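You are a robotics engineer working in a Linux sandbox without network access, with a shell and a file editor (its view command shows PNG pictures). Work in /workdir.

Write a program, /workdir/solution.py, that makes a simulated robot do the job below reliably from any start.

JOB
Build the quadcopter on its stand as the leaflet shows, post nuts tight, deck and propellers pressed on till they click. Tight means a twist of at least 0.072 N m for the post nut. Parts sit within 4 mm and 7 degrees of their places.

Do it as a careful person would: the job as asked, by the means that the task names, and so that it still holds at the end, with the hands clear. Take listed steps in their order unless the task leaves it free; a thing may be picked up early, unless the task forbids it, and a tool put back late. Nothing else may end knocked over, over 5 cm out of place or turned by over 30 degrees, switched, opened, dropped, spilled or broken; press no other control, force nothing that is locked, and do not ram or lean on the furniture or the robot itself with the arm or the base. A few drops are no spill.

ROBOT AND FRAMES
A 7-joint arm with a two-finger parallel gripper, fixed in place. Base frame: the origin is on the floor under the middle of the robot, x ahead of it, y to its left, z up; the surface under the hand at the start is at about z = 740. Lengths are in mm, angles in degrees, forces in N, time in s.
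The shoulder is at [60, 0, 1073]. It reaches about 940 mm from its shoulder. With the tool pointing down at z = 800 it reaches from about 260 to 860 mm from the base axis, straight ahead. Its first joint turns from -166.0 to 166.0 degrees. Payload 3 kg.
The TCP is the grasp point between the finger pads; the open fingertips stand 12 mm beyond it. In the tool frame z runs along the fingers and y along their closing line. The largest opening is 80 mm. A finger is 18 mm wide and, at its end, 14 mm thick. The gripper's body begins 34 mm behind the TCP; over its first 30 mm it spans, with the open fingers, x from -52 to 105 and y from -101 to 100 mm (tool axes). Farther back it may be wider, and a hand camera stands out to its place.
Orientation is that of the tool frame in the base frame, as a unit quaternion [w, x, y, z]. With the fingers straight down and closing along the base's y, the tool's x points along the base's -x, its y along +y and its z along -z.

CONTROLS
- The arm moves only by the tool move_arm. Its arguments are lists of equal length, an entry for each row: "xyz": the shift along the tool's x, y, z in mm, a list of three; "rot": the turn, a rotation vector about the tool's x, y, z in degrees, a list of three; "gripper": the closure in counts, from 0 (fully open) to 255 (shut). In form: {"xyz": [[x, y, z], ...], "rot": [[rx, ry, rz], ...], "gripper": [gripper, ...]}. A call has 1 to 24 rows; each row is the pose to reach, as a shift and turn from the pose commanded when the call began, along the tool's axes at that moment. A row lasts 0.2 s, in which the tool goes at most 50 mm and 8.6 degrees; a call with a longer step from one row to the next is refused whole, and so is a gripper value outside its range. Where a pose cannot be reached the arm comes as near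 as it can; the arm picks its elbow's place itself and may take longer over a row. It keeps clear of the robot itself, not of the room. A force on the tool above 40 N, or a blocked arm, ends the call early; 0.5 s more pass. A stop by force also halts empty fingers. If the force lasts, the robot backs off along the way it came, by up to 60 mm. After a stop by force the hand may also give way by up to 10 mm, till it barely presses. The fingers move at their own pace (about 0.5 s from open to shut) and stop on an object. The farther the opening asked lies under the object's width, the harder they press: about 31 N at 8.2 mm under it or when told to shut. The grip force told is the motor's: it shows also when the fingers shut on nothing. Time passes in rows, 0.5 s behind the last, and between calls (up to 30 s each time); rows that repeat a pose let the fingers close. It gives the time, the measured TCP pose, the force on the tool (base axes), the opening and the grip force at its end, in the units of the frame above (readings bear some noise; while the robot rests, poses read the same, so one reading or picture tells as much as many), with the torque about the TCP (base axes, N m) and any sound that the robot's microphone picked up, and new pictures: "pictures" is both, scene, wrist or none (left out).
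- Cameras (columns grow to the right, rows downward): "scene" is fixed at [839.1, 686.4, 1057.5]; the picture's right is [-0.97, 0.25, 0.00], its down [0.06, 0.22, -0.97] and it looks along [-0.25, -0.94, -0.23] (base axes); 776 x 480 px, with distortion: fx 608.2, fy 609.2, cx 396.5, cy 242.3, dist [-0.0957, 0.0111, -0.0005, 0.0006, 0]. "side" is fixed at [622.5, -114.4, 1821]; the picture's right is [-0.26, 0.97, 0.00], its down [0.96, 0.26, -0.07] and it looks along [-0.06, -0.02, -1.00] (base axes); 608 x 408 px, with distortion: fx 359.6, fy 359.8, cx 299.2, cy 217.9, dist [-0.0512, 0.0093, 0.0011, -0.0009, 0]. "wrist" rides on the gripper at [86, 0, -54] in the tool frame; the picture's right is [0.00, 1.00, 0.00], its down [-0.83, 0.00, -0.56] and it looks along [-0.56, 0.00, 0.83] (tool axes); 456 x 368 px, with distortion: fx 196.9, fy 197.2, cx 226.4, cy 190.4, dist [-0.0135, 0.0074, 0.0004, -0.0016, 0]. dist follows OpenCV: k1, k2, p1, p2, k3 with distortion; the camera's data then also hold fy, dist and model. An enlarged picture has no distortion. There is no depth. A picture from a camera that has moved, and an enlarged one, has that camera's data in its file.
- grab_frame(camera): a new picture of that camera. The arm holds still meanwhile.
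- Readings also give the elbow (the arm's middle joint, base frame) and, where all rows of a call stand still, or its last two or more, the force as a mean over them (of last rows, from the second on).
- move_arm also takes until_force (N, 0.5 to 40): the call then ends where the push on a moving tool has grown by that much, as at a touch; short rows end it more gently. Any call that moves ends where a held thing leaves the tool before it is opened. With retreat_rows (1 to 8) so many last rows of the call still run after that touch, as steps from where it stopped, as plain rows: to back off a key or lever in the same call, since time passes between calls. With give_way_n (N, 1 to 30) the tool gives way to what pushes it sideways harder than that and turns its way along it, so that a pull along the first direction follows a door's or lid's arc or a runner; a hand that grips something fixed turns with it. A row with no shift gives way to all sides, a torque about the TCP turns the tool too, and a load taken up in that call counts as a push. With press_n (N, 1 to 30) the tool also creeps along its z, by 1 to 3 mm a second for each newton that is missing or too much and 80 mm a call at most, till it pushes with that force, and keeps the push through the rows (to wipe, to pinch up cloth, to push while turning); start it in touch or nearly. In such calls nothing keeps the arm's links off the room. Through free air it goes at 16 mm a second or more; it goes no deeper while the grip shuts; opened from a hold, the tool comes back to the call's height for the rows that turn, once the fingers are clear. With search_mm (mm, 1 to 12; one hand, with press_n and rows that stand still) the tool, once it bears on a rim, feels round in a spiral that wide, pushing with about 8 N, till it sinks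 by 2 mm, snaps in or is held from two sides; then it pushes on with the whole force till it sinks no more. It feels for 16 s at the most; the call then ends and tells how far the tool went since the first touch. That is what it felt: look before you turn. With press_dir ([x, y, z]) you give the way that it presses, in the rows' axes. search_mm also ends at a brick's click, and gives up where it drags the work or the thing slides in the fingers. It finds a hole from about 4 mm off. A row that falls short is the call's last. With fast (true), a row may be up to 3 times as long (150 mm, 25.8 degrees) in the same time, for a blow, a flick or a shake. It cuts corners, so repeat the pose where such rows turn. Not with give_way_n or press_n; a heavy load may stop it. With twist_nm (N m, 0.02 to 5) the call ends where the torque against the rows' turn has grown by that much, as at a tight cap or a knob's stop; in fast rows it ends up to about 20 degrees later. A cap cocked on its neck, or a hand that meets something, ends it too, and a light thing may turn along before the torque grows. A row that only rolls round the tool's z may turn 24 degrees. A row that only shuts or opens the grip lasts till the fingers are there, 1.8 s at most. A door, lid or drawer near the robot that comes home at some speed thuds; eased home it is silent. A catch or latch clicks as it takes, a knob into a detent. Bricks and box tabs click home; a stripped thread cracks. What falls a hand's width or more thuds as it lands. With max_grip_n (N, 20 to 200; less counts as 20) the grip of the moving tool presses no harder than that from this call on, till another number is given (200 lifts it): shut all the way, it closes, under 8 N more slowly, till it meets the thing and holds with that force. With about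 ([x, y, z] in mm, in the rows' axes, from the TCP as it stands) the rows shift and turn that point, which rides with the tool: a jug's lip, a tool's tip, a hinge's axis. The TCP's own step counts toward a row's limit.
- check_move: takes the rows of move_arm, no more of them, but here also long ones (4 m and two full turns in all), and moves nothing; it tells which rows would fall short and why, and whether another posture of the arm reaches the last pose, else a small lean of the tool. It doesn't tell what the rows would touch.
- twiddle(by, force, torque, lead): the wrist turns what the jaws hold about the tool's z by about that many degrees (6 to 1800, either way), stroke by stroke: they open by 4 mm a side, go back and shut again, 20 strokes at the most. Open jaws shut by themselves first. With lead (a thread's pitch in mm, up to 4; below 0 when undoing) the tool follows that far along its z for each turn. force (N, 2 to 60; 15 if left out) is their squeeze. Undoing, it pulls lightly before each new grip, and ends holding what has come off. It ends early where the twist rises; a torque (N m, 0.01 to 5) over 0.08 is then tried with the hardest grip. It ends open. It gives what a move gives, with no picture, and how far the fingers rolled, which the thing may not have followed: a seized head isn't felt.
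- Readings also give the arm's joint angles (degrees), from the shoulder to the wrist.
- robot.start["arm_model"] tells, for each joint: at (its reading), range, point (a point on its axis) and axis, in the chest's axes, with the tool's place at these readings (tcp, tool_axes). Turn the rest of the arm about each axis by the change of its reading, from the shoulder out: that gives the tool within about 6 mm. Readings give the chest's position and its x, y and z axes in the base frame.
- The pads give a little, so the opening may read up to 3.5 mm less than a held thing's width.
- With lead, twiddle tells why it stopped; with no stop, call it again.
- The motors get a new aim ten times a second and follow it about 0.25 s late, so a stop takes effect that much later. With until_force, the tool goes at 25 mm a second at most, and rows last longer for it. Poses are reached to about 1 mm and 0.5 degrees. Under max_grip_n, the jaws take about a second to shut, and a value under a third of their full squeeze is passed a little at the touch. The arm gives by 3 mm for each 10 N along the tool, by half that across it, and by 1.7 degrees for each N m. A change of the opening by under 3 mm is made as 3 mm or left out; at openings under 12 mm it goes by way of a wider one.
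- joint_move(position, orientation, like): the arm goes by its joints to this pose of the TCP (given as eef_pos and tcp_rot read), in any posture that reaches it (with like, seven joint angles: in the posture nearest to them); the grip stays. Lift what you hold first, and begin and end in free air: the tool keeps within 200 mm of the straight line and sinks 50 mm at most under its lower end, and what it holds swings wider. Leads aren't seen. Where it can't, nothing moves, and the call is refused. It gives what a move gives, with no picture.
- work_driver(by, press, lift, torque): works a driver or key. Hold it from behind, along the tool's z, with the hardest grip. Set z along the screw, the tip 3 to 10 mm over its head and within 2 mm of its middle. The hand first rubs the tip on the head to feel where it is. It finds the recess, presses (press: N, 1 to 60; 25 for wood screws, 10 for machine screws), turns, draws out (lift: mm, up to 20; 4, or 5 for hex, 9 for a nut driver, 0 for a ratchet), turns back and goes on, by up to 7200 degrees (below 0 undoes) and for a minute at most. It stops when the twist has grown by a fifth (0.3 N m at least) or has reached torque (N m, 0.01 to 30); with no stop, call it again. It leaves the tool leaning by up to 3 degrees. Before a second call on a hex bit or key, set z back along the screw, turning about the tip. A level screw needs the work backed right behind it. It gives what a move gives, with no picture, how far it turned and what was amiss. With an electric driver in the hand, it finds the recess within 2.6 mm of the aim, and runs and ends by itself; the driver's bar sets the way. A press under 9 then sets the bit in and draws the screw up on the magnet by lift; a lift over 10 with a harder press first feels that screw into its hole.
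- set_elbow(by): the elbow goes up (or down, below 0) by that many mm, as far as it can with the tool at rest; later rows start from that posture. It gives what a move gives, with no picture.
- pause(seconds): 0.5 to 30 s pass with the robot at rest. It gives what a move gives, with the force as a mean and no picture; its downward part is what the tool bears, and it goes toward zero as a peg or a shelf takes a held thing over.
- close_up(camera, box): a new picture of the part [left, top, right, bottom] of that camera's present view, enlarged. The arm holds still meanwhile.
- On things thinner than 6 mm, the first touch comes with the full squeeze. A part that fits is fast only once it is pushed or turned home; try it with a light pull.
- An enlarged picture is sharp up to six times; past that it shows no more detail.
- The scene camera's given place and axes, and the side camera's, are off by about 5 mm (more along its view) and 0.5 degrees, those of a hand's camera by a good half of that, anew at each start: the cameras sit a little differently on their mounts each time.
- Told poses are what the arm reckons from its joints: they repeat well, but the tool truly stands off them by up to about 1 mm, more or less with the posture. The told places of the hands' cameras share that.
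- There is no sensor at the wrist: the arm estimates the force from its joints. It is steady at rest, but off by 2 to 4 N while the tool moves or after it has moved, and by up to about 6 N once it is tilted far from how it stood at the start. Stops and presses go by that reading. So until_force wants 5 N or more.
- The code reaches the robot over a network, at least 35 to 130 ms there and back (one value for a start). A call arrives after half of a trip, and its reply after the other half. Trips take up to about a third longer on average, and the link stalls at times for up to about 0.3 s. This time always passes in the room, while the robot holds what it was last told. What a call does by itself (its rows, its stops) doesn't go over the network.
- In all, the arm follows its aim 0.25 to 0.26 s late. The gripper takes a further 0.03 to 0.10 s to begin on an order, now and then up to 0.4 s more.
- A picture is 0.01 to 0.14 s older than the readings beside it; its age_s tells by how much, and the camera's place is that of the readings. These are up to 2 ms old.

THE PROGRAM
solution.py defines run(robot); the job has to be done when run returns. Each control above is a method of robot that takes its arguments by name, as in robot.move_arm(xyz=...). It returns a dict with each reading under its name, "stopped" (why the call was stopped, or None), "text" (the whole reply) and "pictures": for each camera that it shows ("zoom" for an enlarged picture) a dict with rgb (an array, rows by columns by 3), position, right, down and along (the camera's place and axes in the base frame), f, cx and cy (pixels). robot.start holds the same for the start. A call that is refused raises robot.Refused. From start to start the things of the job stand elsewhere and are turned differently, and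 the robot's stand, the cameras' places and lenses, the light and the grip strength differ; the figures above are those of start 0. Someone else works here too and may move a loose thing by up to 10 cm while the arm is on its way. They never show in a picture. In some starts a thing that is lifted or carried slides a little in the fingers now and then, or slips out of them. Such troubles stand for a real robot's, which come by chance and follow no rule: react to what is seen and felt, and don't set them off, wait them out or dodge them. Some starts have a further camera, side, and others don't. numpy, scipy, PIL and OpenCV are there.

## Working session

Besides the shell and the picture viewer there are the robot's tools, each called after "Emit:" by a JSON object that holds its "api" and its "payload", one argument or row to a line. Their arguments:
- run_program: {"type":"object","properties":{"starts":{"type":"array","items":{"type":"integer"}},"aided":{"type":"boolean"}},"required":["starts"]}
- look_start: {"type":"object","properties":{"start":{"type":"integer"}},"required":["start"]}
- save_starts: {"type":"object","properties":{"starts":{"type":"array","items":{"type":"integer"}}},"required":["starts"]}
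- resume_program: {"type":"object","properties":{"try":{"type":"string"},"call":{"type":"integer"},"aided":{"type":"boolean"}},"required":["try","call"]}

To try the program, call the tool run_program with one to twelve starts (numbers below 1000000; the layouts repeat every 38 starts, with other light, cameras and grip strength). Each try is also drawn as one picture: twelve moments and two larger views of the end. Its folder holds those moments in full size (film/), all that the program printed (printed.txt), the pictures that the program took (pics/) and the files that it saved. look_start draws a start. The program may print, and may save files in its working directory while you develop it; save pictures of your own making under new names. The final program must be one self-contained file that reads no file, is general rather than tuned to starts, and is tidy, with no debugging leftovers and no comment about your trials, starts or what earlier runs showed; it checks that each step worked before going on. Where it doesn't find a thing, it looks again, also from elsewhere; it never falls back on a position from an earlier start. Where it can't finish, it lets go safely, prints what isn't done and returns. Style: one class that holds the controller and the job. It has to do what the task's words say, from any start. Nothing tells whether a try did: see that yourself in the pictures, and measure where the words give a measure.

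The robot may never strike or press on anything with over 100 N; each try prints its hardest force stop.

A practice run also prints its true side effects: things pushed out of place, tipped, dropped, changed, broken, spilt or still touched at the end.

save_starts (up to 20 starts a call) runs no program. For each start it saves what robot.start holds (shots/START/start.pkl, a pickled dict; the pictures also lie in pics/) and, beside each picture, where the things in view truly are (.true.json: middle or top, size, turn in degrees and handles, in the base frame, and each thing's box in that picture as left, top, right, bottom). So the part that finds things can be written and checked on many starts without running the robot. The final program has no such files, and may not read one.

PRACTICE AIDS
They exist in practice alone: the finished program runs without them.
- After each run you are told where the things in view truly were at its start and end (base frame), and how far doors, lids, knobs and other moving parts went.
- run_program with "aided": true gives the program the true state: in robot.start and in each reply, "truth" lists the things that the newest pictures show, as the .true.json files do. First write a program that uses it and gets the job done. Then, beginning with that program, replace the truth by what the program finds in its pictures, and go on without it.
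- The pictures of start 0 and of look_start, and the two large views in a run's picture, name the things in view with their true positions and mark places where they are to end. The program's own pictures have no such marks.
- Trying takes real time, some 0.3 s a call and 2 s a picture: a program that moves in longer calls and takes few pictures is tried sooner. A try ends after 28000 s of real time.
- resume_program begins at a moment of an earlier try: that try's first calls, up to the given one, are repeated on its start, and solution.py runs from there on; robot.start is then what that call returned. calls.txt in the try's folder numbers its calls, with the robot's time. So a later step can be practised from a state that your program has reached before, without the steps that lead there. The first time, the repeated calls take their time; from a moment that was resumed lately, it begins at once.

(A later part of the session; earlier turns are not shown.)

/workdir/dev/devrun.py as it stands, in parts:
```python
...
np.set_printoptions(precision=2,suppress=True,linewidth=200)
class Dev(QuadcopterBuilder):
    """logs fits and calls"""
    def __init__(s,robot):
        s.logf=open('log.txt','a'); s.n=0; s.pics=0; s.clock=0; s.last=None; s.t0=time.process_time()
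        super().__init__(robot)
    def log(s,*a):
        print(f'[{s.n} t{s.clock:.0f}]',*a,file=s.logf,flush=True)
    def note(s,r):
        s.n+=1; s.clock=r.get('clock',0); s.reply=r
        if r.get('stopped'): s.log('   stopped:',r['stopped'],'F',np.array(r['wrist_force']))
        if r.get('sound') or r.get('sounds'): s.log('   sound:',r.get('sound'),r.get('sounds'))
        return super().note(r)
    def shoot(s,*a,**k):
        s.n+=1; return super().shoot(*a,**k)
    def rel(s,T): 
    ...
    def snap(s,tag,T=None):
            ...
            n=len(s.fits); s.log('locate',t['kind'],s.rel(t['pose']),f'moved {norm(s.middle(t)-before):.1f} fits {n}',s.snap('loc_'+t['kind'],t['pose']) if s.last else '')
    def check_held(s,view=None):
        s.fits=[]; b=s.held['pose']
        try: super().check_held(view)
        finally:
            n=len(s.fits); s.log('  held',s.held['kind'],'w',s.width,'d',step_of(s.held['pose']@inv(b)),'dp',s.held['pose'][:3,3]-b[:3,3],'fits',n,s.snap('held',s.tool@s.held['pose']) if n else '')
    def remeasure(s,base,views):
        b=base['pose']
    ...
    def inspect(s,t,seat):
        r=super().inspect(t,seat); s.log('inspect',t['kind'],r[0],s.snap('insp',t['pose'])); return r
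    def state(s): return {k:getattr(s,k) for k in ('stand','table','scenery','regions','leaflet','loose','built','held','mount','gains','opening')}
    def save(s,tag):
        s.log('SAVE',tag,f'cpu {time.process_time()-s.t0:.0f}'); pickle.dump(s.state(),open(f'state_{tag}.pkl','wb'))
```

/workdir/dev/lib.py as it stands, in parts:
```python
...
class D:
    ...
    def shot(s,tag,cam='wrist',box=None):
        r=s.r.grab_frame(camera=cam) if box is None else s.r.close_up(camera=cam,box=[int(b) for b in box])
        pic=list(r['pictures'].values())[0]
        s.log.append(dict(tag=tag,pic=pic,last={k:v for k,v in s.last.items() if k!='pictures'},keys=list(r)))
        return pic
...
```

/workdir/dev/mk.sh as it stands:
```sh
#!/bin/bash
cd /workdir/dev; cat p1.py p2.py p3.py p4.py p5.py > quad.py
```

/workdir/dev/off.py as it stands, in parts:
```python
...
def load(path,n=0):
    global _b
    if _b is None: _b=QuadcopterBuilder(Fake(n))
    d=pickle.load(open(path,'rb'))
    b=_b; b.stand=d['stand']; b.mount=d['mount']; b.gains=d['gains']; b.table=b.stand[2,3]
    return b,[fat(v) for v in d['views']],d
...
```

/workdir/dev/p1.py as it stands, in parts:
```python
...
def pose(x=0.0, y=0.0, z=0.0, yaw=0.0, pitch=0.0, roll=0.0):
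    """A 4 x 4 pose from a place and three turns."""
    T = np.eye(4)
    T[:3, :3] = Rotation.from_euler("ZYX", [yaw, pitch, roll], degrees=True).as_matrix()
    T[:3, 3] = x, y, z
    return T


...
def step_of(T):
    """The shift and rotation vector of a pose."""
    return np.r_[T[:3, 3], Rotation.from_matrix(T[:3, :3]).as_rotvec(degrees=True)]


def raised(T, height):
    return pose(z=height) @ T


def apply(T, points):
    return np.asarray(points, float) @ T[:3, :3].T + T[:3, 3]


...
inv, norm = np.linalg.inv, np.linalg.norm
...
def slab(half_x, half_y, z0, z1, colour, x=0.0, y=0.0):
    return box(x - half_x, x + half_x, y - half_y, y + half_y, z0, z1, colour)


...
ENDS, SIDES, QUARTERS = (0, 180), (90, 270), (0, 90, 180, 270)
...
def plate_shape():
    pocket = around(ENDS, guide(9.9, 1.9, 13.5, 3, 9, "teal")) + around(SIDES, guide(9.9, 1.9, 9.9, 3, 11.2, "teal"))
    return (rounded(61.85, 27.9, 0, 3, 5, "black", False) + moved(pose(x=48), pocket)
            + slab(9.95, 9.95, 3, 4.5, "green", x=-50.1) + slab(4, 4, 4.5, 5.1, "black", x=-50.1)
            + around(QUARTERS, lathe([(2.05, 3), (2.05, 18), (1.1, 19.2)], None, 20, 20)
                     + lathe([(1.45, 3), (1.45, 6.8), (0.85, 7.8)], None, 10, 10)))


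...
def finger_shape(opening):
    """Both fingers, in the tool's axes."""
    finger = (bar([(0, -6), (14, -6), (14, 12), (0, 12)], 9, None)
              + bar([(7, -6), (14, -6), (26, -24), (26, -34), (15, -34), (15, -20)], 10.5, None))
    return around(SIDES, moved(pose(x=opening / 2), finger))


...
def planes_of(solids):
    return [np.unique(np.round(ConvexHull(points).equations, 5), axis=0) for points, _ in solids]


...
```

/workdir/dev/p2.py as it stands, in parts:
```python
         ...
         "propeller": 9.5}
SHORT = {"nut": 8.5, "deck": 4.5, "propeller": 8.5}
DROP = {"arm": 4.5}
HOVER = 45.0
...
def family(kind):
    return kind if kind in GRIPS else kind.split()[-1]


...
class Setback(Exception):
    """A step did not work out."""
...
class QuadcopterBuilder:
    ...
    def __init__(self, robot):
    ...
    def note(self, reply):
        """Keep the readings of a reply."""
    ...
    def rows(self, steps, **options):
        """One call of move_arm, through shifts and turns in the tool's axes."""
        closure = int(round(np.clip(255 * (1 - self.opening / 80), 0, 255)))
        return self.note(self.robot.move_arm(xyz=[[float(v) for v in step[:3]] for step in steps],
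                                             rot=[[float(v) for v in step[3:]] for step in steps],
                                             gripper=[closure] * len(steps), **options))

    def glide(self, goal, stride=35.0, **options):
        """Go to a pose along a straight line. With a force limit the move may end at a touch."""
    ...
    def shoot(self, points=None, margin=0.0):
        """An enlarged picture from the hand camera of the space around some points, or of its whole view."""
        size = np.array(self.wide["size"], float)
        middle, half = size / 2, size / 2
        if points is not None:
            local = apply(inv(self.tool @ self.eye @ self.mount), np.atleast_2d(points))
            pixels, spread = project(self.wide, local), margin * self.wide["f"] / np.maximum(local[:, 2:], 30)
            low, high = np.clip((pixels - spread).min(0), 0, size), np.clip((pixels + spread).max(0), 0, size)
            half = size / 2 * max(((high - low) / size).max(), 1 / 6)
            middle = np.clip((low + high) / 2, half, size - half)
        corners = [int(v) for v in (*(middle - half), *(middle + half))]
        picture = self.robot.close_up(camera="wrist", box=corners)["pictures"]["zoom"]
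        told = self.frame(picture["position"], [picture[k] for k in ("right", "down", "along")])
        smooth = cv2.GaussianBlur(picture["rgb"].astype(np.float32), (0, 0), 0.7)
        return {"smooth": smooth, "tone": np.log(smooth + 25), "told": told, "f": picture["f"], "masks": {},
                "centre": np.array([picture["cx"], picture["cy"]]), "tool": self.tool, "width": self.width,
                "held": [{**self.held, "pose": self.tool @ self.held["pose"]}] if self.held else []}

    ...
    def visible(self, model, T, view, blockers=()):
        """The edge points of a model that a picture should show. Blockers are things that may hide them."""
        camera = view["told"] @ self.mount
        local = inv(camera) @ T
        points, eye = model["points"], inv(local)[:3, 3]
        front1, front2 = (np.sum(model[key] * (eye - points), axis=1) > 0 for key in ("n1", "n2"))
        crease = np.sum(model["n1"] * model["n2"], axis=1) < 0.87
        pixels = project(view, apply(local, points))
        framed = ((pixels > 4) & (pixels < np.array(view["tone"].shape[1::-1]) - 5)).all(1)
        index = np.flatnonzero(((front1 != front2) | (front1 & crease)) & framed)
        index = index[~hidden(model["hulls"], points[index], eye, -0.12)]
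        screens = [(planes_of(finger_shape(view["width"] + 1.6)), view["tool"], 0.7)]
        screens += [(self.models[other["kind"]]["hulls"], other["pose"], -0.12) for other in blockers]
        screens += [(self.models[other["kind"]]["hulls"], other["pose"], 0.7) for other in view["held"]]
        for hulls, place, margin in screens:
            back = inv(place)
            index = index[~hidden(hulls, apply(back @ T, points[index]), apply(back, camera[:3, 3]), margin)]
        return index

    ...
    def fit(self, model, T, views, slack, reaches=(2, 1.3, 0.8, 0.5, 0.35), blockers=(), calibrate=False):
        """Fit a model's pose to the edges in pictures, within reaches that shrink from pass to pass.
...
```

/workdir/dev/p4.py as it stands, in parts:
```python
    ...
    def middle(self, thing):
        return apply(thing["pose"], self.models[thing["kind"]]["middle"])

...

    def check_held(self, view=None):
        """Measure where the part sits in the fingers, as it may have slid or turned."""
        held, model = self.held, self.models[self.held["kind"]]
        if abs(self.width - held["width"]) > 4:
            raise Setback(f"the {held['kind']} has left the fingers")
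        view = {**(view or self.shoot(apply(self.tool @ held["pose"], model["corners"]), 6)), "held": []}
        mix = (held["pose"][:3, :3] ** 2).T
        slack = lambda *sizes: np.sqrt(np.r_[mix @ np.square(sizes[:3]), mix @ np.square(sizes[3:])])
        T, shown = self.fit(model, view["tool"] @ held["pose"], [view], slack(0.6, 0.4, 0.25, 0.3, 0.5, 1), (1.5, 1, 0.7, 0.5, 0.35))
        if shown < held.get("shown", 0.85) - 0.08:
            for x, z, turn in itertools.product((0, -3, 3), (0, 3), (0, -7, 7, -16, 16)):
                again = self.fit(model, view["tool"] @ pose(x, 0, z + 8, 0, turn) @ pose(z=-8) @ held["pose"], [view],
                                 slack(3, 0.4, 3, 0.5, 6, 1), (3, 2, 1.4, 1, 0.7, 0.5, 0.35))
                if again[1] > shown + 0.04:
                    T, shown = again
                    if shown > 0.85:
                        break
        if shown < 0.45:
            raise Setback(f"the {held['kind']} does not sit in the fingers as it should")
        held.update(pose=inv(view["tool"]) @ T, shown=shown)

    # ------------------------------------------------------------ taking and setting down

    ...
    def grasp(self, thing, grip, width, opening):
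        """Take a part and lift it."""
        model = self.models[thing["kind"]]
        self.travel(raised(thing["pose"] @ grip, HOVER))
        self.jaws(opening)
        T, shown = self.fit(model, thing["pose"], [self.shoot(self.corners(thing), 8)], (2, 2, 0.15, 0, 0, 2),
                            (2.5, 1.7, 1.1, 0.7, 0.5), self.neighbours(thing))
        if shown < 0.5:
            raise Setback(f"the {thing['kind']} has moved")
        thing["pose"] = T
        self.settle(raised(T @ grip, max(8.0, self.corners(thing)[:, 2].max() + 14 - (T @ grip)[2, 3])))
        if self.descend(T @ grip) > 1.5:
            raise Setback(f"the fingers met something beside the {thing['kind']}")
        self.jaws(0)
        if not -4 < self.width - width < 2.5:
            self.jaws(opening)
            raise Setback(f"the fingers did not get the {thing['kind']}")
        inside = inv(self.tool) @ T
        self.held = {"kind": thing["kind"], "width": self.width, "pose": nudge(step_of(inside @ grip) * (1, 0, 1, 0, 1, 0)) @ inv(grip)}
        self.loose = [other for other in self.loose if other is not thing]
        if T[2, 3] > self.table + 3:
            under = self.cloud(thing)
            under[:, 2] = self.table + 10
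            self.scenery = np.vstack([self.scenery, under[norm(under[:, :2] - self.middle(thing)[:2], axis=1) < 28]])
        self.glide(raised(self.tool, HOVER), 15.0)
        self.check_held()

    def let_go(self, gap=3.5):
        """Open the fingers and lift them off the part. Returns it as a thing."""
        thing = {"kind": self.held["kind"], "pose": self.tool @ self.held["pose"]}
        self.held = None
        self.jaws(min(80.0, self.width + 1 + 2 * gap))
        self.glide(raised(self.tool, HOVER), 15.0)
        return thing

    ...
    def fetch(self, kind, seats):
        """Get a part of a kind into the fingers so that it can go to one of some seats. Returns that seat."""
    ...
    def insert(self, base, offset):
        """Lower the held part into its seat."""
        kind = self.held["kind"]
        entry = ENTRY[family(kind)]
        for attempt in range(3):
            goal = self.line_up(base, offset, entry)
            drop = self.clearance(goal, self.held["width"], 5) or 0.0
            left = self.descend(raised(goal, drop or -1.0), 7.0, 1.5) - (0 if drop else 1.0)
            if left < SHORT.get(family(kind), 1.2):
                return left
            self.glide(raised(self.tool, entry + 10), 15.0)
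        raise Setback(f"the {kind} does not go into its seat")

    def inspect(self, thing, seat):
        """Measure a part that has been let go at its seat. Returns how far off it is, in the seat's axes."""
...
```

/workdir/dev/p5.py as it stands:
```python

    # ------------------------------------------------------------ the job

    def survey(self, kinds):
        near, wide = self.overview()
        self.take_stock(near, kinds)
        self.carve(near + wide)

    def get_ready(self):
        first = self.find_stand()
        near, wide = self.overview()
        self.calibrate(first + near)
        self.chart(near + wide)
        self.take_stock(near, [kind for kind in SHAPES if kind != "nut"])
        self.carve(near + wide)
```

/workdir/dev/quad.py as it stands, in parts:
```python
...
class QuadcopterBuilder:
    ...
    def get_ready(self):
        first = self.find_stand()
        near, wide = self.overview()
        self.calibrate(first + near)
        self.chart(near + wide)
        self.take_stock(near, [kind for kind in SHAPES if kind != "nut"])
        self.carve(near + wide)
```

View /tmp/a.png

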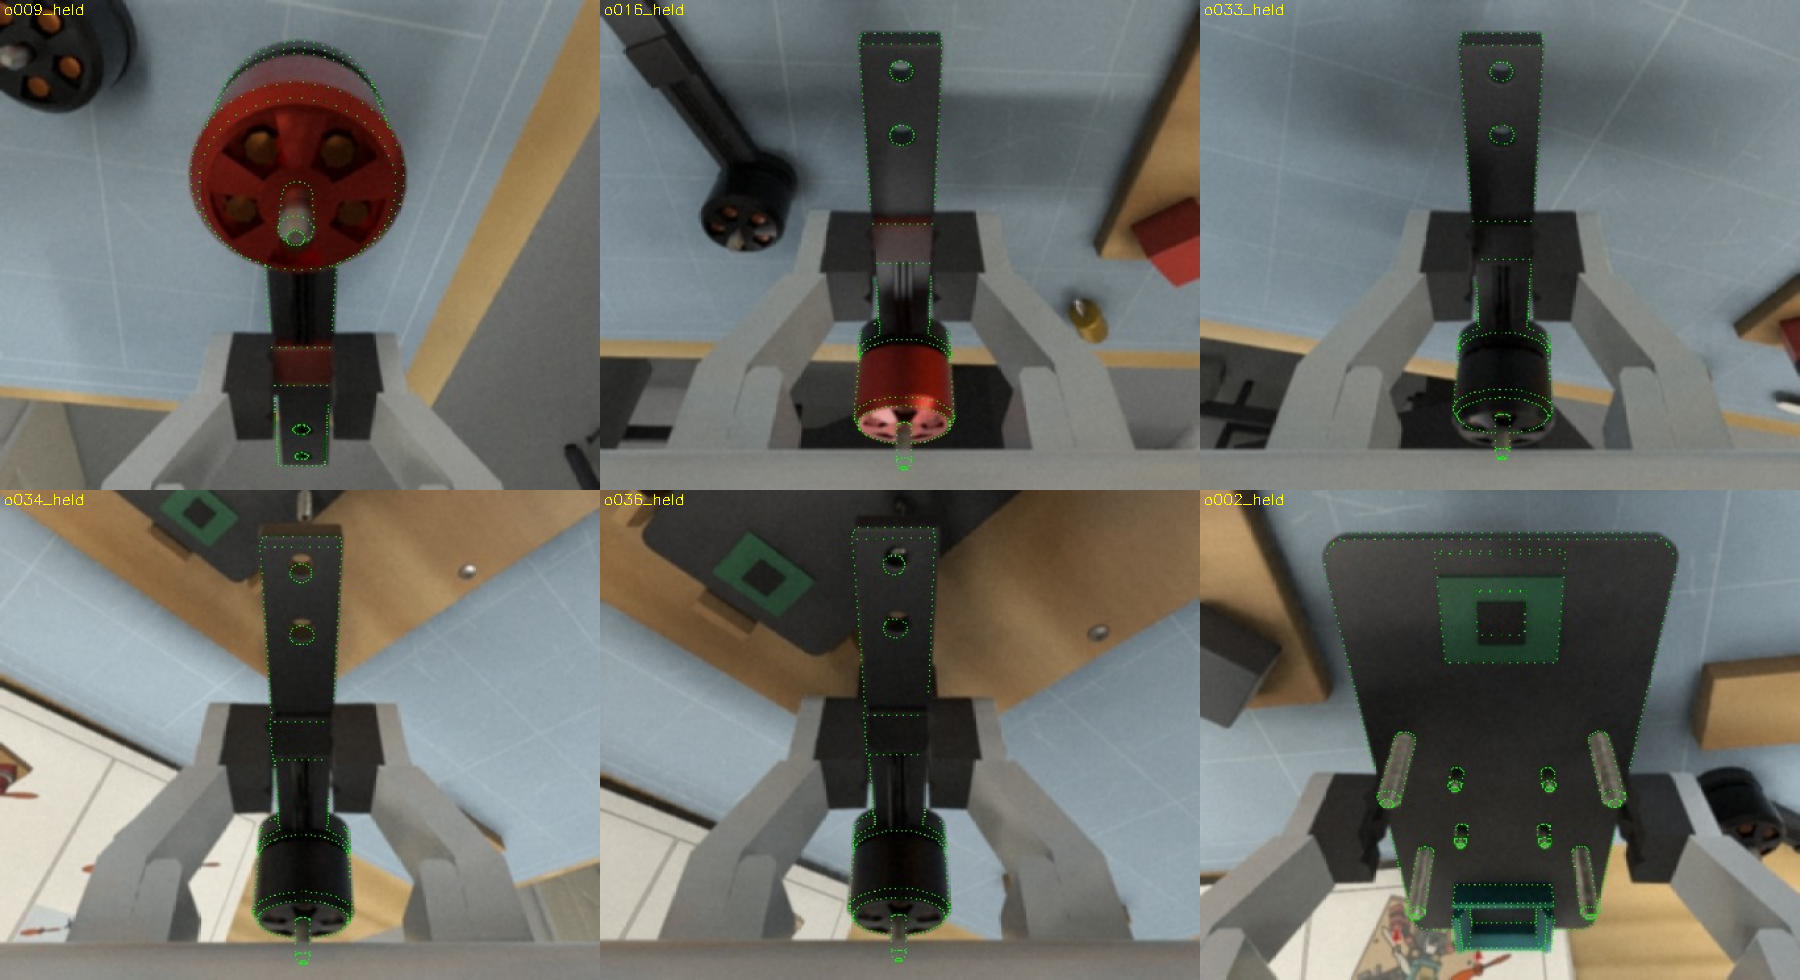

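```bash
cd /workdir; python -c "
import json
d=json.load(open('shots/7/pics/000_scene.true.json'))
print(d.keys())
for t in d['things'][:16]: print(t)
" | cut -c1-260; tail -12 runs/009_start7/calls.txt | cut -c1-300; cat runs/009_start7/printed.txt | head
```

```text
dict_keys(['time_s', 'things'])
{'name': 'frame plate', 'centre': [356.0, 478.0, 749.0], 'size': [56.0, 124.0, 19.0], 'yaw': 111.0, 'tilt': 0, 'foot_top_z': [740.0, 759.0], 'box': [368, 314, 456, 352]}
{'name': 'red motor arm', 'centre': [568.0, 679.0, 755.0], 'size': [119.0, 28.0, 31.0], 'yaw': -177.0, 'tilt': 0, 'foot_top_z': [740.0, 771.0], 'box': [189, 325, 247, 361]}
{'name': 'red motor arm', 'centre': [297.0, 627.0, 755.0], 'size': [119.0, 28.0, 31.0], 'yaw': 94.0, 'tilt': 0, 'foot_top_z': [740.0, 771.0], 'box': [346, 375, 410, 434]}
{'name': 'black motor arm', 'centre': [380.0, 636.0, 755.0], 'size': [119.0, 28.0, 31.0], 'yaw': -109.0, 'tilt': 0, 'foot_top_z': [740.0, 771.0], 'box': [285, 352, 367, 401]}
{'name': 'black motor arm', 'centre': [605.0, 542.0, 755.0], 'size': [119.0, 28.0, 31.0], 'yaw': 72.0, 'tilt': 0, 'foot_top_z': [740.0, 771.0], 'box': [235, 283, 304, 310]}
{'name': 'power board', 'centre': [508.0, 157.0, 752.0], 'size': [54.0, 54.0, 5.0], 'yaw': -92.0, 'tilt': 0, 'foot_top_z': [750.0, 755.0], 'box': [428, 221, 466, 238]}
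{'name': 'autopilot board', 'centre': [513.0, 65.0, 753.0], 'size': [54.0, 54.0, 7.0], 'yaw': 0.0, 'tilt': 0, 'foot_top_z': [750.0, 757.0], 'box': [451, 206, 486, 222]}
{'name': 'flight camera', 'centre': [619.0, 334.0, 751.0], 'size': [19.0, 28.0, 22.0], 'yaw': -110.0, 'tilt': 0, 'foot_top_z': [740.0, 762.0], 'box': [340, 236, 354, 252]}
{'name': 'small battery', 'centre': [718.0, -22.0, 753.0], 'size': [26.0, 60.0, 26.0], 'yaw': 69.0, 'tilt': 0, 'foot_top_z': [740.0, 766.0], 'box': [405, 172, 427, 191]}
{'name': 'post nut', 'centre': [323.0, 259.0, 747.0], 'size': [14.0, 14.0, 28.0], 'yaw': -145.0, 'tilt': 90, 'foot_top_z': [740.0, 754.0], 'box': [494, 275, 511, 284]}
{'name': 'post nut', 'centre': [620.0, 52.0, 747.0], 'size': [14.0, 14.0, 28.0], 'yaw': 171.0, 'tilt': 90, 'foot_top_z': [740.0, 754.0], 'box': [427, 200, 438, 207]}
{'name': 'post nut', 'centre': [601.0, 234.0, 747.0], 'size': [14.0, 14.0, 28.0], 'yaw': -43.0, 'tilt': 90, 'foot_top_z': [740.0, 754.0], 'box': [383, 225, 391, 235]}
{'name': 'post nut', 'centre': [568.0, 323.0, 747.0], 'size': [14.0, 14.0, 28.0], 'yaw': -73.0, 'tilt': 90, 'foot_top_z': [740.0, 754.0], 'box': [368, 246, 378, 257]}
{'name': 'battery deck', 'centre': [502.0, -27.0, 748.0], 'size': [52.0, 68.0, 16.0], 'yaw': -174.0, 'tilt': 0, 'foot_top_z': [740.0, 756.0], 'box': [477, 195, 510, 215]}
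{'name': 'orange propeller', 'centre': [570.0, 13.0, 747.0], 'size': [127.0, 15.0, 14.0], 'yaw': -91.0, 'tilt': 0, 'foot_top_z': [740.0, 754.0], 'box': [443, 194, 474, 211]}
{'name': 'white propeller', 'centre': [358.0, -15.0, 747.0], 'size': [127.0, 15.0, 14.0], 'yaw': 46.0, 'tilt': 0, 'foot_top_z': [740.0, 754.0], 'box': [522, 218, 578, 227]}
322 355.2 s move_arm
323 356.0 s move_arm
324 356.8 s move_arm
325 357.6 s move_arm
326 357.7 s close_up
327 357.9 s close_up
328 358.8 s move_arm
329 359.6 s move_arm
330 360.4 s move_arm
331 361.2 s move_arm
332 364.0 s move_arm
333 365.0 s move_arm
Setback('the power board does not go into its seat')
```

```bash
cd /workdir/dev; python - <<'E'
import re
def sub(f,a,b):
    s=open(f).read(); assert s.count(a)==1,(f,a,s.count(a)); open(f,'w').write(s.replace(a,b))
sub('p1.py','slab(9.95, 9.95, 3, 4.5, "green", x=-50.1) + slab(4, 4, 4.5, 5.1, "black", x=-50.1)','slab(8, 9.95, 3, 4.5, "green", x=-48.1) + slab(4, 4, 4.5, 5.1, "black", x=-48.1)')
sub('p2.py','picture = self.robot.close_up(camera="wrist", box=corners)["pictures"]["zoom"]','picture = self.note(self.robot.close_up(camera="wrist", box=corners))["pictures"]["zoom"]')
sub('p2.py','screens = [(planes_of(finger_shape(view["width"] + 1.6)), view["tool"], 0.7)]','screens = [(planes_of(finger_shape(view["width"] + 1.6) + slab(22, 102, -60, -34, None)), view["tool"], 0.7)]')
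s=open('p4.py').read()
a=s.index('    def check_held'); b=s.index('    # ------------------------------------------------------------ taking and')
s=s[:a]+'''    def check_held(self):
        """Measure where the part sits in the fingers, as it may have slid or turned."""
        held, model = self.held, self.models[self.held["kind"]]
        if abs(self.width - held["width"]) > 4:
            raise Setback(f"the {held['kind']} has left the fingers")
        view = {**self.shoot(apply(self.tool @ held["pose"], model["corners"]), 6), "held": []}
        mix = (held["pose"][:3, :3] ** 2).T
        slack = lambda *sizes: np.sqrt(np.r_[mix @ np.square(sizes[:3]), mix @ np.square(sizes[3:])])
        T, shown = self.fit(model, view["tool"] @ held["pose"], [view], slack(0.3, 0.3, 0.15, 0.2, 0.3, 0.5), (1, 0.7, 0.5, 0.35))
        if shown < 0.3:
            raise Setback(f"the {held['kind']} does not sit in the fingers as it should")
        held.update(pose=inv(view["tool"]) @ T, shown=shown)

'''+s[b:]
open('p4.py','w').write(s)
sub('p4.py','''        self.glide(raised(self.tool, HOVER), 15.0)
        self.check_held()
''','''        self.check_held()
        self.glide(raised(self.tool, HOVER), 15.0)
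        self.check_held()
''')
sub('p4.py','SHORT.get(family(kind), 1.2)','SHORT.get(family(kind), 2.5)')
sub('p2.py','SHORT = {"nut": 8.5,','SHORT = {"nut": 11,')
E
cat >> devrun.py <<'E'
def _keep(s,tag,v,**k):
    import pickle
    d=dict(tag=tag,n=s.n,rgb=s.reply['pictures']['zoom']['rgb'],told=v['told'],f=v['f'],centre=v['centre'],tool=v['tool'],width=v['width'],mount=s.mount,gains=s.gains,truth=s.reply.get('truth'),**k)
    with open('held.pkl','ab') as f: pickle.dump(d,f)
Dev.keep=_keep
E
python - <<'E'
f='/workdir/dev/devrun.py'; s=open(f).read()
s=s.replace('''        s.n+=1; return super().shoot(*a,**k)''','''        s.view=super().shoot(*a,**k); return s.view''')
s=s.replace('''    def check_held(s,view=None):
        s.fits=[]; b=s.held['pose']
        try: super().check_held(view)
        finally:
            n=len(s.fits); s.log('  held',s.held['kind'],'w',s.width,'d',step_of(s.held['pose']@inv(b)),'dp',s.held['pose'][:3,3]-b[:3,3],'fits',n,s.snap('held',s.tool@s.held['pose']) if n else '')
''','''    def true_off(s,t):
        m=s.middle(t); c=[x for x in s.reply.get('truth') or [] if x['name'].split()[-1]==t['kind'].split()[-1].replace('autopilot','board')]
        if not c: return ''
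        x=min(c,key=lambda x:norm(x['centre']-m))
        return f"TRUE {np.round((x['centre']-m)@s.tool[:3,:3],1)} tilt {x['tilt']}" if norm(x['centre']-m)<40 else ''
    def check_held(s,*a,**k):
        s.fits=[]; b=s.held['pose']
        try: super().check_held(*a,**k)
        finally:
            n=len(s.fits)
            if n: s.keep('held',s.view,kind=s.held['kind'],before=b,after=s.held['pose'])
            s.log('  held',s.held['kind'],'w',s.width,'d',step_of(s.held['pose']@inv(b))[3:],'dp',s.held['pose'][:3,3]-b[:3,3],'fits',n,s.snap('held',s.tool@s.held['pose']) if n else '',s.true_off({**s.held,'pose':s.tool@s.held['pose']}))
''')
s=s.replace('''        if r.get('sound') or r.get('sounds'): s.log('   sound:',r.get('sound'),r.get('sounds'))
''','''        for key in r:
            if key not in KEYS: s.log('   key:',key,r[key])
''')
s=s.replace('class Dev(','KEYS="stopped,text,clock,eef_pos,tcp_rot,wrist_force,torque,gripper_width,grasp_force,joint angles,elbow,chest position,chest axes,pictures,truth,arm_model".split(",")\nclass Dev(')
s=s.replace("s.log('inspect',t['kind'],r[0],s.snap('insp',t['pose']))","s.log('inspect',t['kind'],r[0],s.snap('insp',t['pose']),s.true_off(t))")
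open(f,'w').write(s)
E
cat > ../solution.py <<'E'
import sys; sys.path.insert(0,'/workdir/dev')
from devrun import *
def run(robot):
    b=Dev(robot)
    b.get_ready(); b.save('ready'); b.log(len(b.loose))
    stand={'kind':'stand','pose':b.stand}
    def step(kind,seats,then=None):
        for k in range(3):
            try:
                base,off=b.fetch(kind,seats)
                break
            except Setback as e:
                b.log('SETBACK',e)
                if b.held or k==2: raise
        b.insert(base,off)
        if then: then(base,off)
        t=b.let_go(2)
        b.inspect(t,base['pose']@off); b.built.append(t); b.save(str(len(b.built))); return t
    def left(base,off): return step_of(inv(base['pose']@off)@b.tool@b.held['pose'])
    def screw(base,off):
        b.save('nut')
        for k in range(3):
            r=b.note(robot.twiddle(by=1800,lead=0.7,torque=0.1)); b.log('TW',r['text'][:900],left(base,off))
            b.opening=b.width
            b.shoot(b.tool[:3,3],30)
            if 'tight' in r['text'] or 'rose' in r['text']: break
    def press(base,off):
        b.log('before press',left(base,off))
        r=b.rows([np.zeros(6)]*10,press_n=25); b.log('PR',r['text'][:700],left(base,off))
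        b.rows([np.array([0,0,-7.,0,0,0])]*2); b.log('relief',b.force,left(base,off))
    try:
        plate=step('plate',[(stand,pose(z=19.3))]); arms={}
        for kind,yaw in (('red arm',45),('red arm',315),('black arm',135),('black arm',225)):
            arms[yaw]=step(kind,[(plate,pose(yaw=yaw)@pose(58.15,0,3))])
        step('power board',[(plate,pose(z=7.2,yaw=y)) for y in QUARTERS])
        for yaw in QUARTERS:
            step('nut',[(plate,pose(yaw=yaw)@pose(20,20,10.2,y)) for y in range(0,360,45)],screw)
        step('camera',[(plate,pose(48,0,3))])
        step('autopilot',[(plate,pose(z=26.2))])
        deck=step('deck',[(plate,pose(z=33,yaw=y)) for y in ENDS],press)
        step('battery',[(deck,pose(z=3.5,yaw=y)) for y in ENDS])
        for yaw,kind in ((45,'white'),(225,'white'),(135,'orange'),(315,'orange')):
            step(kind+' propeller',[(arms[yaw],pose(54.9,0,21.8,y)) for y in ENDS],press)
    except Exception as e:
        b.log(traceback.format_exc()); print(repr(e))
E
./mk.sh; cd ..; python -c "import solution"
```

```text
(no output)
```

Emit:
{"api": "run_program", "payload": {
  "starts": [4,7,1,2],
  "aided": true
}}

```text
start 4: the program crashed; ended at 4 s after 3 calls; force stops 0; side effects: none; picture: runs/010_start4/film.png
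truly, at the start (base frame, mm): frame plate middle [439.0, 569.0, 749.0], turned 129.0 degrees; red motor arm middle [315.0, 480.0, 755.0], turned -133.0 degrees; red motor arm middle [186.0, 487.0, 755.0], turned -36.0 degrees; black motor arm middle [279.0, 542.0, 755.0], turned -114.0 degrees; black motor arm middle [423.0, 715.0, 755.0], turned -83.0 degrees; power board middle [646.0, 292.0, 752.0], turned -45.0 degrees; autopilot board middle [703.0, 221.0, 753.0], turned 42.0 degrees; flight camera middle [726.0, 289.0, 751.0], turned -8.0 degrees; small battery middle [787.0, 267.0, 753.0], turned -81.0 degrees; post nut middle [307.0, 350.0, 747.0], turned -103.0 degrees; post nut middle [687.0, -23.0, 747.0], turned -145.0 degrees; post nut middle [633.0, -7.0, 747.0], turned 16.0 degrees; post nut middle [606.0, 331.0, 747.0], turned -159.0 degrees; battery deck middle [546.0, 247.0, 748.0], turned -162.0 degrees; orange propeller middle [643.0, 72.0, 747.0], turned -35.0 degrees; white propeller middle [558.0, 83.0, 747.0], turned -44.0 degrees
truly, at the end (base frame, mm): frame plate middle [439.0, 569.0, 749.0], turned 129.0 degrees; red motor arm middle [315.0, 480.0, 755.0], turned -133.0 degrees; red motor arm middle [186.0, 487.0, 755.0], turned -36.0 degrees; black motor arm middle [279.0, 542.0, 755.0], turned -114.0 degrees; black motor arm middle [423.0, 715.0, 755.0], turned -83.0 degrees; power board middle [646.0, 292.0, 752.0], turned -45.0 degrees; autopilot board middle [703.0, 221.0, 753.0], turned 42.0 degrees; flight camera middle [726.0, 289.0, 751.0], turned -8.0 degrees; small battery middle [787.0, 267.0, 753.0], turned -81.0 degrees; post nut middle [307.0, 350.0, 747.0], turned -103.0 degrees; post nut middle [687.0, -23.0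, 747.0], turned -145.0 degrees; post nut middle [633.0, -7.0, 747.0], turned 16.0 degrees; post nut middle [606.0, 331.0, 747.0], turned -159.0 degrees; battery deck middle [546.0, 247.0, 748.0], turned -162.0 degrees; orange propeller middle [643.0, 72.0, 747.0], turned -35.0 degrees; white propeller middle [558.0, 83.0, 747.0], turned -44.0 degrees
Traceback (most recent call last):
  File "solution.py", line 5, in run
    b.get_ready(); b.save('ready'); b.log(len(b.loose))
    ~~~~~~~~~~~^^
  File "/workdir/dev/quad.py", line 1233, in get_ready
    first = self.find_stand()
  File "/workdir/dev/quad.py", line 802, in find_stand
    view = self.shoot()
  File "/workdir/dev/devrun.py", line 21, in shoot
    s.view=super().shoot(*a,**k); return s.view
           ~~~~~~~~~~~~~^^^^^^^^
  File "/workdir/dev/quad.py", line 604, in shoot
    picture = self.note(self.robot.close_up(camera="wrist", box=corners))["pictures"]["zoom"]
              ~~~~~~~~~^^^^^^^^^^^^^^^^^^^^^^^^^^^^^^^^^^^^^^^^^^^^^^^^^^
  File "/workdir/dev/devrun.py", line 19, in note
    return super().note(r)
           ~~~~~~~~~~~~^^^
  File "/workdir/dev/quad.py", line 515, in note
    w, x, y, z = reply["tcp_rot"]
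                 ~~~~~^^^^^^^^^^^
KeyError: 'tcp_rot'

start 7: the program crashed; ended at 3 s after 3 calls; force stops 0; side effects: none; picture: runs/010_start7/film.png
truly, at the start (base frame, mm): frame plate middle [356.0, 478.0, 749.0], turned 111.0 degrees; red motor arm middle [568.0, 679.0, 755.0], turned -177.0 degrees; red motor arm middle [297.0, 627.0, 755.0], turned 94.0 degrees; black motor arm middle [380.0, 636.0, 755.0], turned -109.0 degrees; black motor arm middle [605.0, 542.0, 755.0], turned 72.0 degrees; power board middle [508.0, 157.0, 752.0], turned -92.0 degrees; autopilot board middle [513.0, 65.0, 753.0], turned 0.0 degrees; flight camera middle [619.0, 334.0, 751.0], turned -110.0 degrees; small battery middle [718.0, -22.0, 753.0], turned 69.0 degrees; post nut middle [323.0, 259.0, 747.0], turned -145.0 degrees; post nut middle [620.0, 52.0, 747.0], turned 171.0 degrees; post nut middle [601.0, 234.0, 747.0], turned -43.0 degrees; post nut middle [568.0, 323.0, 747.0], turned -73.0 degrees; battery deck middle [502.0, -27.0, 748.0], turned -174.0 degrees; orange propeller middle [570.0, 13.0, 747.0], turned -91.0 degrees; white propeller middle [358.0, -15.0, 747.0], turned 46.0 degrees
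truly, at the end (base frame, mm): frame plate middle [356.0, 478.0, 749.0], turned 111.0 degrees; red motor arm middle [568.0, 679.0, 755.0], turned -177.0 degrees; red motor arm middle [297.0, 627.0, 755.0], turned 94.0 degrees; black motor arm middle [380.0, 636.0, 755.0], turned -109.0 degrees; black motor arm middle [605.0, 542.0, 755.0], turned 72.0 degrees; power board middle [508.0, 157.0, 752.0], turned -92.0 degrees; autopilot board middle [513.0, 65.0, 753.0], turned 0.0 degrees; flight camera middle [619.0, 334.0, 751.0], turned -110.0 degrees; small battery middle [718.0, -22.0, 753.0], turned 69.0 degrees; post nut middle [323.0, 259.0, 747.0], turned -145.0 degrees; post nut middle [620.0, 52.0, 747.0], turned 171.0 degrees; post nut middle [601.0, 234.0, 747.0], turned -43.0 degrees; post nut middle [568.0, 323.0, 747.0], turned -73.0 degrees; battery deck middle [502.0, -27.0, 748.0], turned -174.0 degrees; orange propeller middle [570.0, 13.0, 747.0], turned -91.0 degrees; white propeller middle [358.0, -15.0, 747.0], turned 46.0 degrees
Traceback (most recent call last):
  File "solution.py", line 5, in run
    b.get_ready(); b.save('ready'); b.log(len(b.loose))
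    ~~~~~~~~~~~^^
  File "/workdir/dev/quad.py", line 1233, in get_ready
    first = self.find_stand()
  File "/workdir/dev/quad.py", line 802, in find_stand
    view = self.shoot()
  File "/workdir/dev/devrun.py", line 21, in shoot
    s.view=super().shoot(*a,**k); return s.view
           ~~~~~~~~~~~~~^^^^^^^^
  File "/workdir/dev/quad.py", line 604, in shoot
    picture = self.note(self.robot.close_up(camera="wrist", box=corners))["pictures"]["zoom"]
              ~~~~~~~~~^^^^^^^^^^^^^^^^^^^^^^^^^^^^^^^^^^^^^^^^^^^^^^^^^^
  File "/workdir/dev/devrun.py", line 19, in note
    return super().note(r)
           ~~~~~~~~~~~~^^^
  File "/workdir/dev/quad.py", line 515, in note
    w, x, y, z = reply["tcp_rot"]
                 ~~~~~^^^^^^^^^^^
KeyError: 'tcp_rot'

start 1: the program crashed; ended at 3 s after 3 calls; force stops 0; side effects: none; picture: runs/010_start1/film.png
truly, at the start (base frame, mm): frame plate middle [582.0, 570.0, 755.0], turned 66.0 degrees; red motor arm middle [367.0, 367.0, 755.0], turned 32.0 degrees; red motor arm middle [298.0, 533.0, 755.0], turned 93.0 degrees; black motor arm middle [402.0, 493.0, 755.0], turned 75.0 degrees; black motor arm middle [496.0, 430.0, 755.0], turned 118.0 degrees; power board middle [513.0, 50.0, 752.0], turned -90.0 degrees; autopilot board middle [510.0, -44.0, 753.0], turned 1.0 degrees; flight camera middle [625.0, 412.0, 751.0], turned -52.0 degrees; small battery middle [702.0, -12.0, 753.0], turned -6.0 degrees; post nut middle [311.0, -198.0, 747.0], turned -61.0 degrees; post nut middle [344.0, -35.0, 747.0], turned 22.0 degrees; post nut middle [299.0, 289.0, 747.0], turned -163.0 degrees; post nut middle [303.0, 201.0, 747.0], turned 64.0 degrees; battery deck middle [586.0, -139.0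, 748.0], turned -96.0 degrees; orange propeller middle [333.0, 77.0, 747.0], turned -178.0 degrees; white propeller middle [289.0, -21.0, 747.0], turned -75.0 degrees
truly, at the end (base frame, mm): frame plate middle [582.0, 570.0, 755.0], turned 66.0 degrees; red motor arm middle [367.0, 367.0, 755.0], turned 32.0 degrees; red motor arm middle [298.0, 533.0, 755.0], turned 93.0 degrees; black motor arm middle [402.0, 493.0, 755.0], turned 75.0 degrees; black motor arm middle [496.0, 430.0, 755.0], turned 118.0 degrees; power board middle [513.0, 50.0, 752.0], turned -90.0 degrees; autopilot board middle [510.0, -44.0, 753.0], turned 1.0 degrees; flight camera middle [625.0, 412.0, 751.0], turned -52.0 degrees; small battery middle [702.0, -12.0, 753.0], turned -6.0 degrees; post nut middle [311.0, -198.0, 747.0], turned -61.0 degrees; post nut middle [344.0, -35.0, 747.0], turned 22.0 degrees; post nut middle [299.0, 289.0, 747.0], turned -163.0 degrees; post nut middle [303.0, 201.0, 747.0], turned 64.0 degrees; battery deck middle [586.0, -139.0, 748.0], turned -96.0 degrees; orange propeller middle [333.0, 77.0, 747.0], turned -178.0 degrees; white propeller middle [289.0, -21.0, 747.0], turned -75.0 degrees
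Traceback (most recent call last):
  File "solution.py", line 5, in run
    b.get_ready(); b.save('ready'); b.log(len(b.loose))
    ~~~~~~~~~~~^^
  File "/workdir/dev/quad.py", line 1233, in get_ready
    first = self.find_stand()
  File "/workdir/dev/quad.py", line 802, in find_stand
    view = self.shoot()
  File "/workdir/dev/devrun.py", line 21, in shoot
    s.view=super().shoot(*a,**k); return s.view
           ~~~~~~~~~~~~~^^^^^^^^
  File "/workdir/dev/quad.py", line 604, in shoot
    picture = self.note(self.robot.close_up(camera="wrist", box=corners))["pictures"]["zoom"]
              ~~~~~~~~~^^^^^^^^^^^^^^^^^^^^^^^^^^^^^^^^^^^^^^^^^^^^^^^^^^
  File "/workdir/dev/devrun.py", line 19, in note
    return super().note(r)
           ~~~~~~~~~~~~^^^
  File "/workdir/dev/quad.py", line 515, in note
    w, x, y, z = reply["tcp_rot"]
                 ~~~~~^^^^^^^^^^^
KeyError: 'tcp_rot'

start 2: the program crashed; ended at 4 s after 3 calls; force stops 0; side effects: none; picture: runs/010_start2/film.png
truly, at the start (base frame, mm): frame plate middle [586.0, 405.0, 759.0], turned 26.0 degrees; red motor arm middle [391.0, 467.0, 755.0], turned -100.0 degrees; red motor arm middle [307.0, 467.0, 755.0], turned 91.0 degrees; black motor arm middle [530.0, 299.0, 755.0], turned 4.0 degrees; black motor arm middle [345.0, 233.0, 755.0], turned 67.0 degrees; power board middle [513.0, -50.0, 752.0], turned -90.0 degrees; autopilot board middle [513.0, -135.0, 753.0], turned 0.0 degrees; flight camera middle [639.0, 136.0, 751.0], turned -54.0 degrees; small battery middle [590.0, -71.0, 753.0], turned -40.0 degrees; post nut middle [449.0, -76.0, 747.0], turned -11.0 degrees; post nut middle [449.0, 21.0, 747.0], turned -91.0 degrees; post nut middle [370.0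, -55.0, 747.0], turned 59.0 degrees; post nut middle [729.0, -146.0, 747.0], turned -25.0 degrees; battery deck middle [606.0, -202.0, 748.0], turned -111.0 degrees; orange propeller middle [315.0, 22.0, 747.0], turned -80.0 degrees; white propeller middle [288.0, -130.0, 747.0], turned -86.0 degrees
truly, at the end (base frame, mm): frame plate middle [586.0, 405.0, 759.0], turned 26.0 degrees; red motor arm middle [391.0, 467.0, 755.0], turned -100.0 degrees; red motor arm middle [307.0, 467.0, 755.0], turned 91.0 degrees; black motor arm middle [530.0, 299.0, 755.0], turned 4.0 degrees; black motor arm middle [345.0, 233.0, 755.0], turned 67.0 degrees; power board middle [513.0, -50.0, 752.0], turned -90.0 degrees; autopilot board middle [513.0, -135.0, 753.0], turned 0.0 degrees; flight camera middle [639.0, 136.0, 751.0], turned -54.0 degrees; small battery middle [590.0, -71.0, 753.0], turned -40.0 degrees; post nut middle [449.0, -76.0, 747.0], turned -11.0 degrees; post nut middle [449.0, 21.0, 747.0], turned -91.0 degrees; post nut middle [370.0, -55.0, 747.0], turned 59.0 degrees; post nut middle [729.0, -146.0, 747.0], turned -25.0 degrees; battery deck middle [606.0, -202.0, 748.0], turned -111.0 degrees; orange propeller middle [315.0, 22.0, 747.0], turned -80.0 degrees; white propeller middle [288.0, -130.0, 747.0], turned -86.0 degrees
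Traceback (most recent call last):
  File "solution.py", line 5, in run
    b.get_ready(); b.save('ready'); b.log(len(b.loose))
    ~~~~~~~~~~~^^
  File "/workdir/dev/quad.py", line 1233, in get_ready
    first = self.find_stand()
  File "/workdir/dev/quad.py", line 802, in find_stand
    view = self.shoot()
  File "/workdir/dev/devrun.py", line 21, in shoot
    s.view=super().shoot(*a,**k); return s.view
           ~~~~~~~~~~~~~^^^^^^^^
  File "/workdir/dev/quad.py", line 604, in shoot
    picture = self.note(self.robot.close_up(camera="wrist", box=corners))["pictures"]["zoom"]
              ~~~~~~~~~^^^^^^^^^^^^^^^^^^^^^^^^^^^^^^^^^^^^^^^^^^^^^^^^^^
  File "/workdir/dev/devrun.py", line 19, in note
    return super().note(r)
           ~~~~~~~~~~~~^^^
  File "/workdir/dev/quad.py", line 515, in note
    w, x, y, z = reply["tcp_rot"]
                 ~~~~~^^^^^^^^^^^
KeyError: 'tcp_rot'
```

```bash
cd /workdir/dev; python - <<'E'
def sub(f,a,b):
    s=open(f).read(); assert s.count(a)==1,(f,a,s.count(a)); open(f,'w').write(s.replace(a,b))
sub('p2.py','picture = self.note(self.robot.close_up(camera="wrist", box=corners))["pictures"]["zoom"]','picture = self.robot.close_up(camera="wrist", box=corners)["pictures"]["zoom"]')
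sub('p2.py','''        smooth = cv2.GaussianBlur(picture''','''        self.tool = told @ inv(self.eye)
        smooth = cv2.GaussianBlur(picture''')
sub('devrun.py','''        s.view=super().shoot(*a,**k); return s.view''','''        b=s.tool; s.n+=1; s.view=super().shoot(*a,**k); d=step_of(inv(b)@s.tool)
        if np.abs(d).max()>0.25: s.log('    drift',d)
        return s.view''')
sub('devrun.py','''        super().__init__(robot)
''','''        super().__init__(robot); s.n=0; s.truth=None
        class R:
            Refused=robot.Refused
            def __getattr__(_,name):
                def call(**k):
                    r=getattr(robot,name)(**k)
                    if name=='close_up': s.shot=r
                    if r.get('truth') is not None: s.truth=r['truth']
                    return r
                return call
        s.robot=R()
''')
sub('devrun.py',"s.reply.get('truth') or []","s.truth or []")
sub('devrun.py',"rgb=s.reply['pictures']","rgb=s.shot['pictures']")
sub('devrun.py',"truth=s.reply.get('truth')","truth=s.truth")
E
./mk.sh; python -c "
import pickle
s=pickle.load(open('/workdir/shots/7/start.pkl','rb'))
print({k:v for k,v in s['pictures']['wrist'].items() if k!='rgb'}); print(s['tcp_rot'],s['eef_pos'])"
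```

```text
{'position': array([ 301.1,  210.4, 1127.8]), 'right': array([-7.0e-04,  1.0e+00,  1.3e-03]), 'down': array([ 8.276e-01, -2.000e-04,  5.613e-01]), 'along': array([ 0.5613,  0.0015, -0.8276]), 'f': 196.9, 'cx': 226.4, 'cy': 190.4, 'fy': 197.2, 'dist': array([-0.0135,  0.0074,  0.0004, -0.0016,  0.    ]), 'model': 'radial', 'age_s': 0.031}
[0.0, -0.001, 1.0, 0.0] [386.9, 210.1, 1073.6]
```

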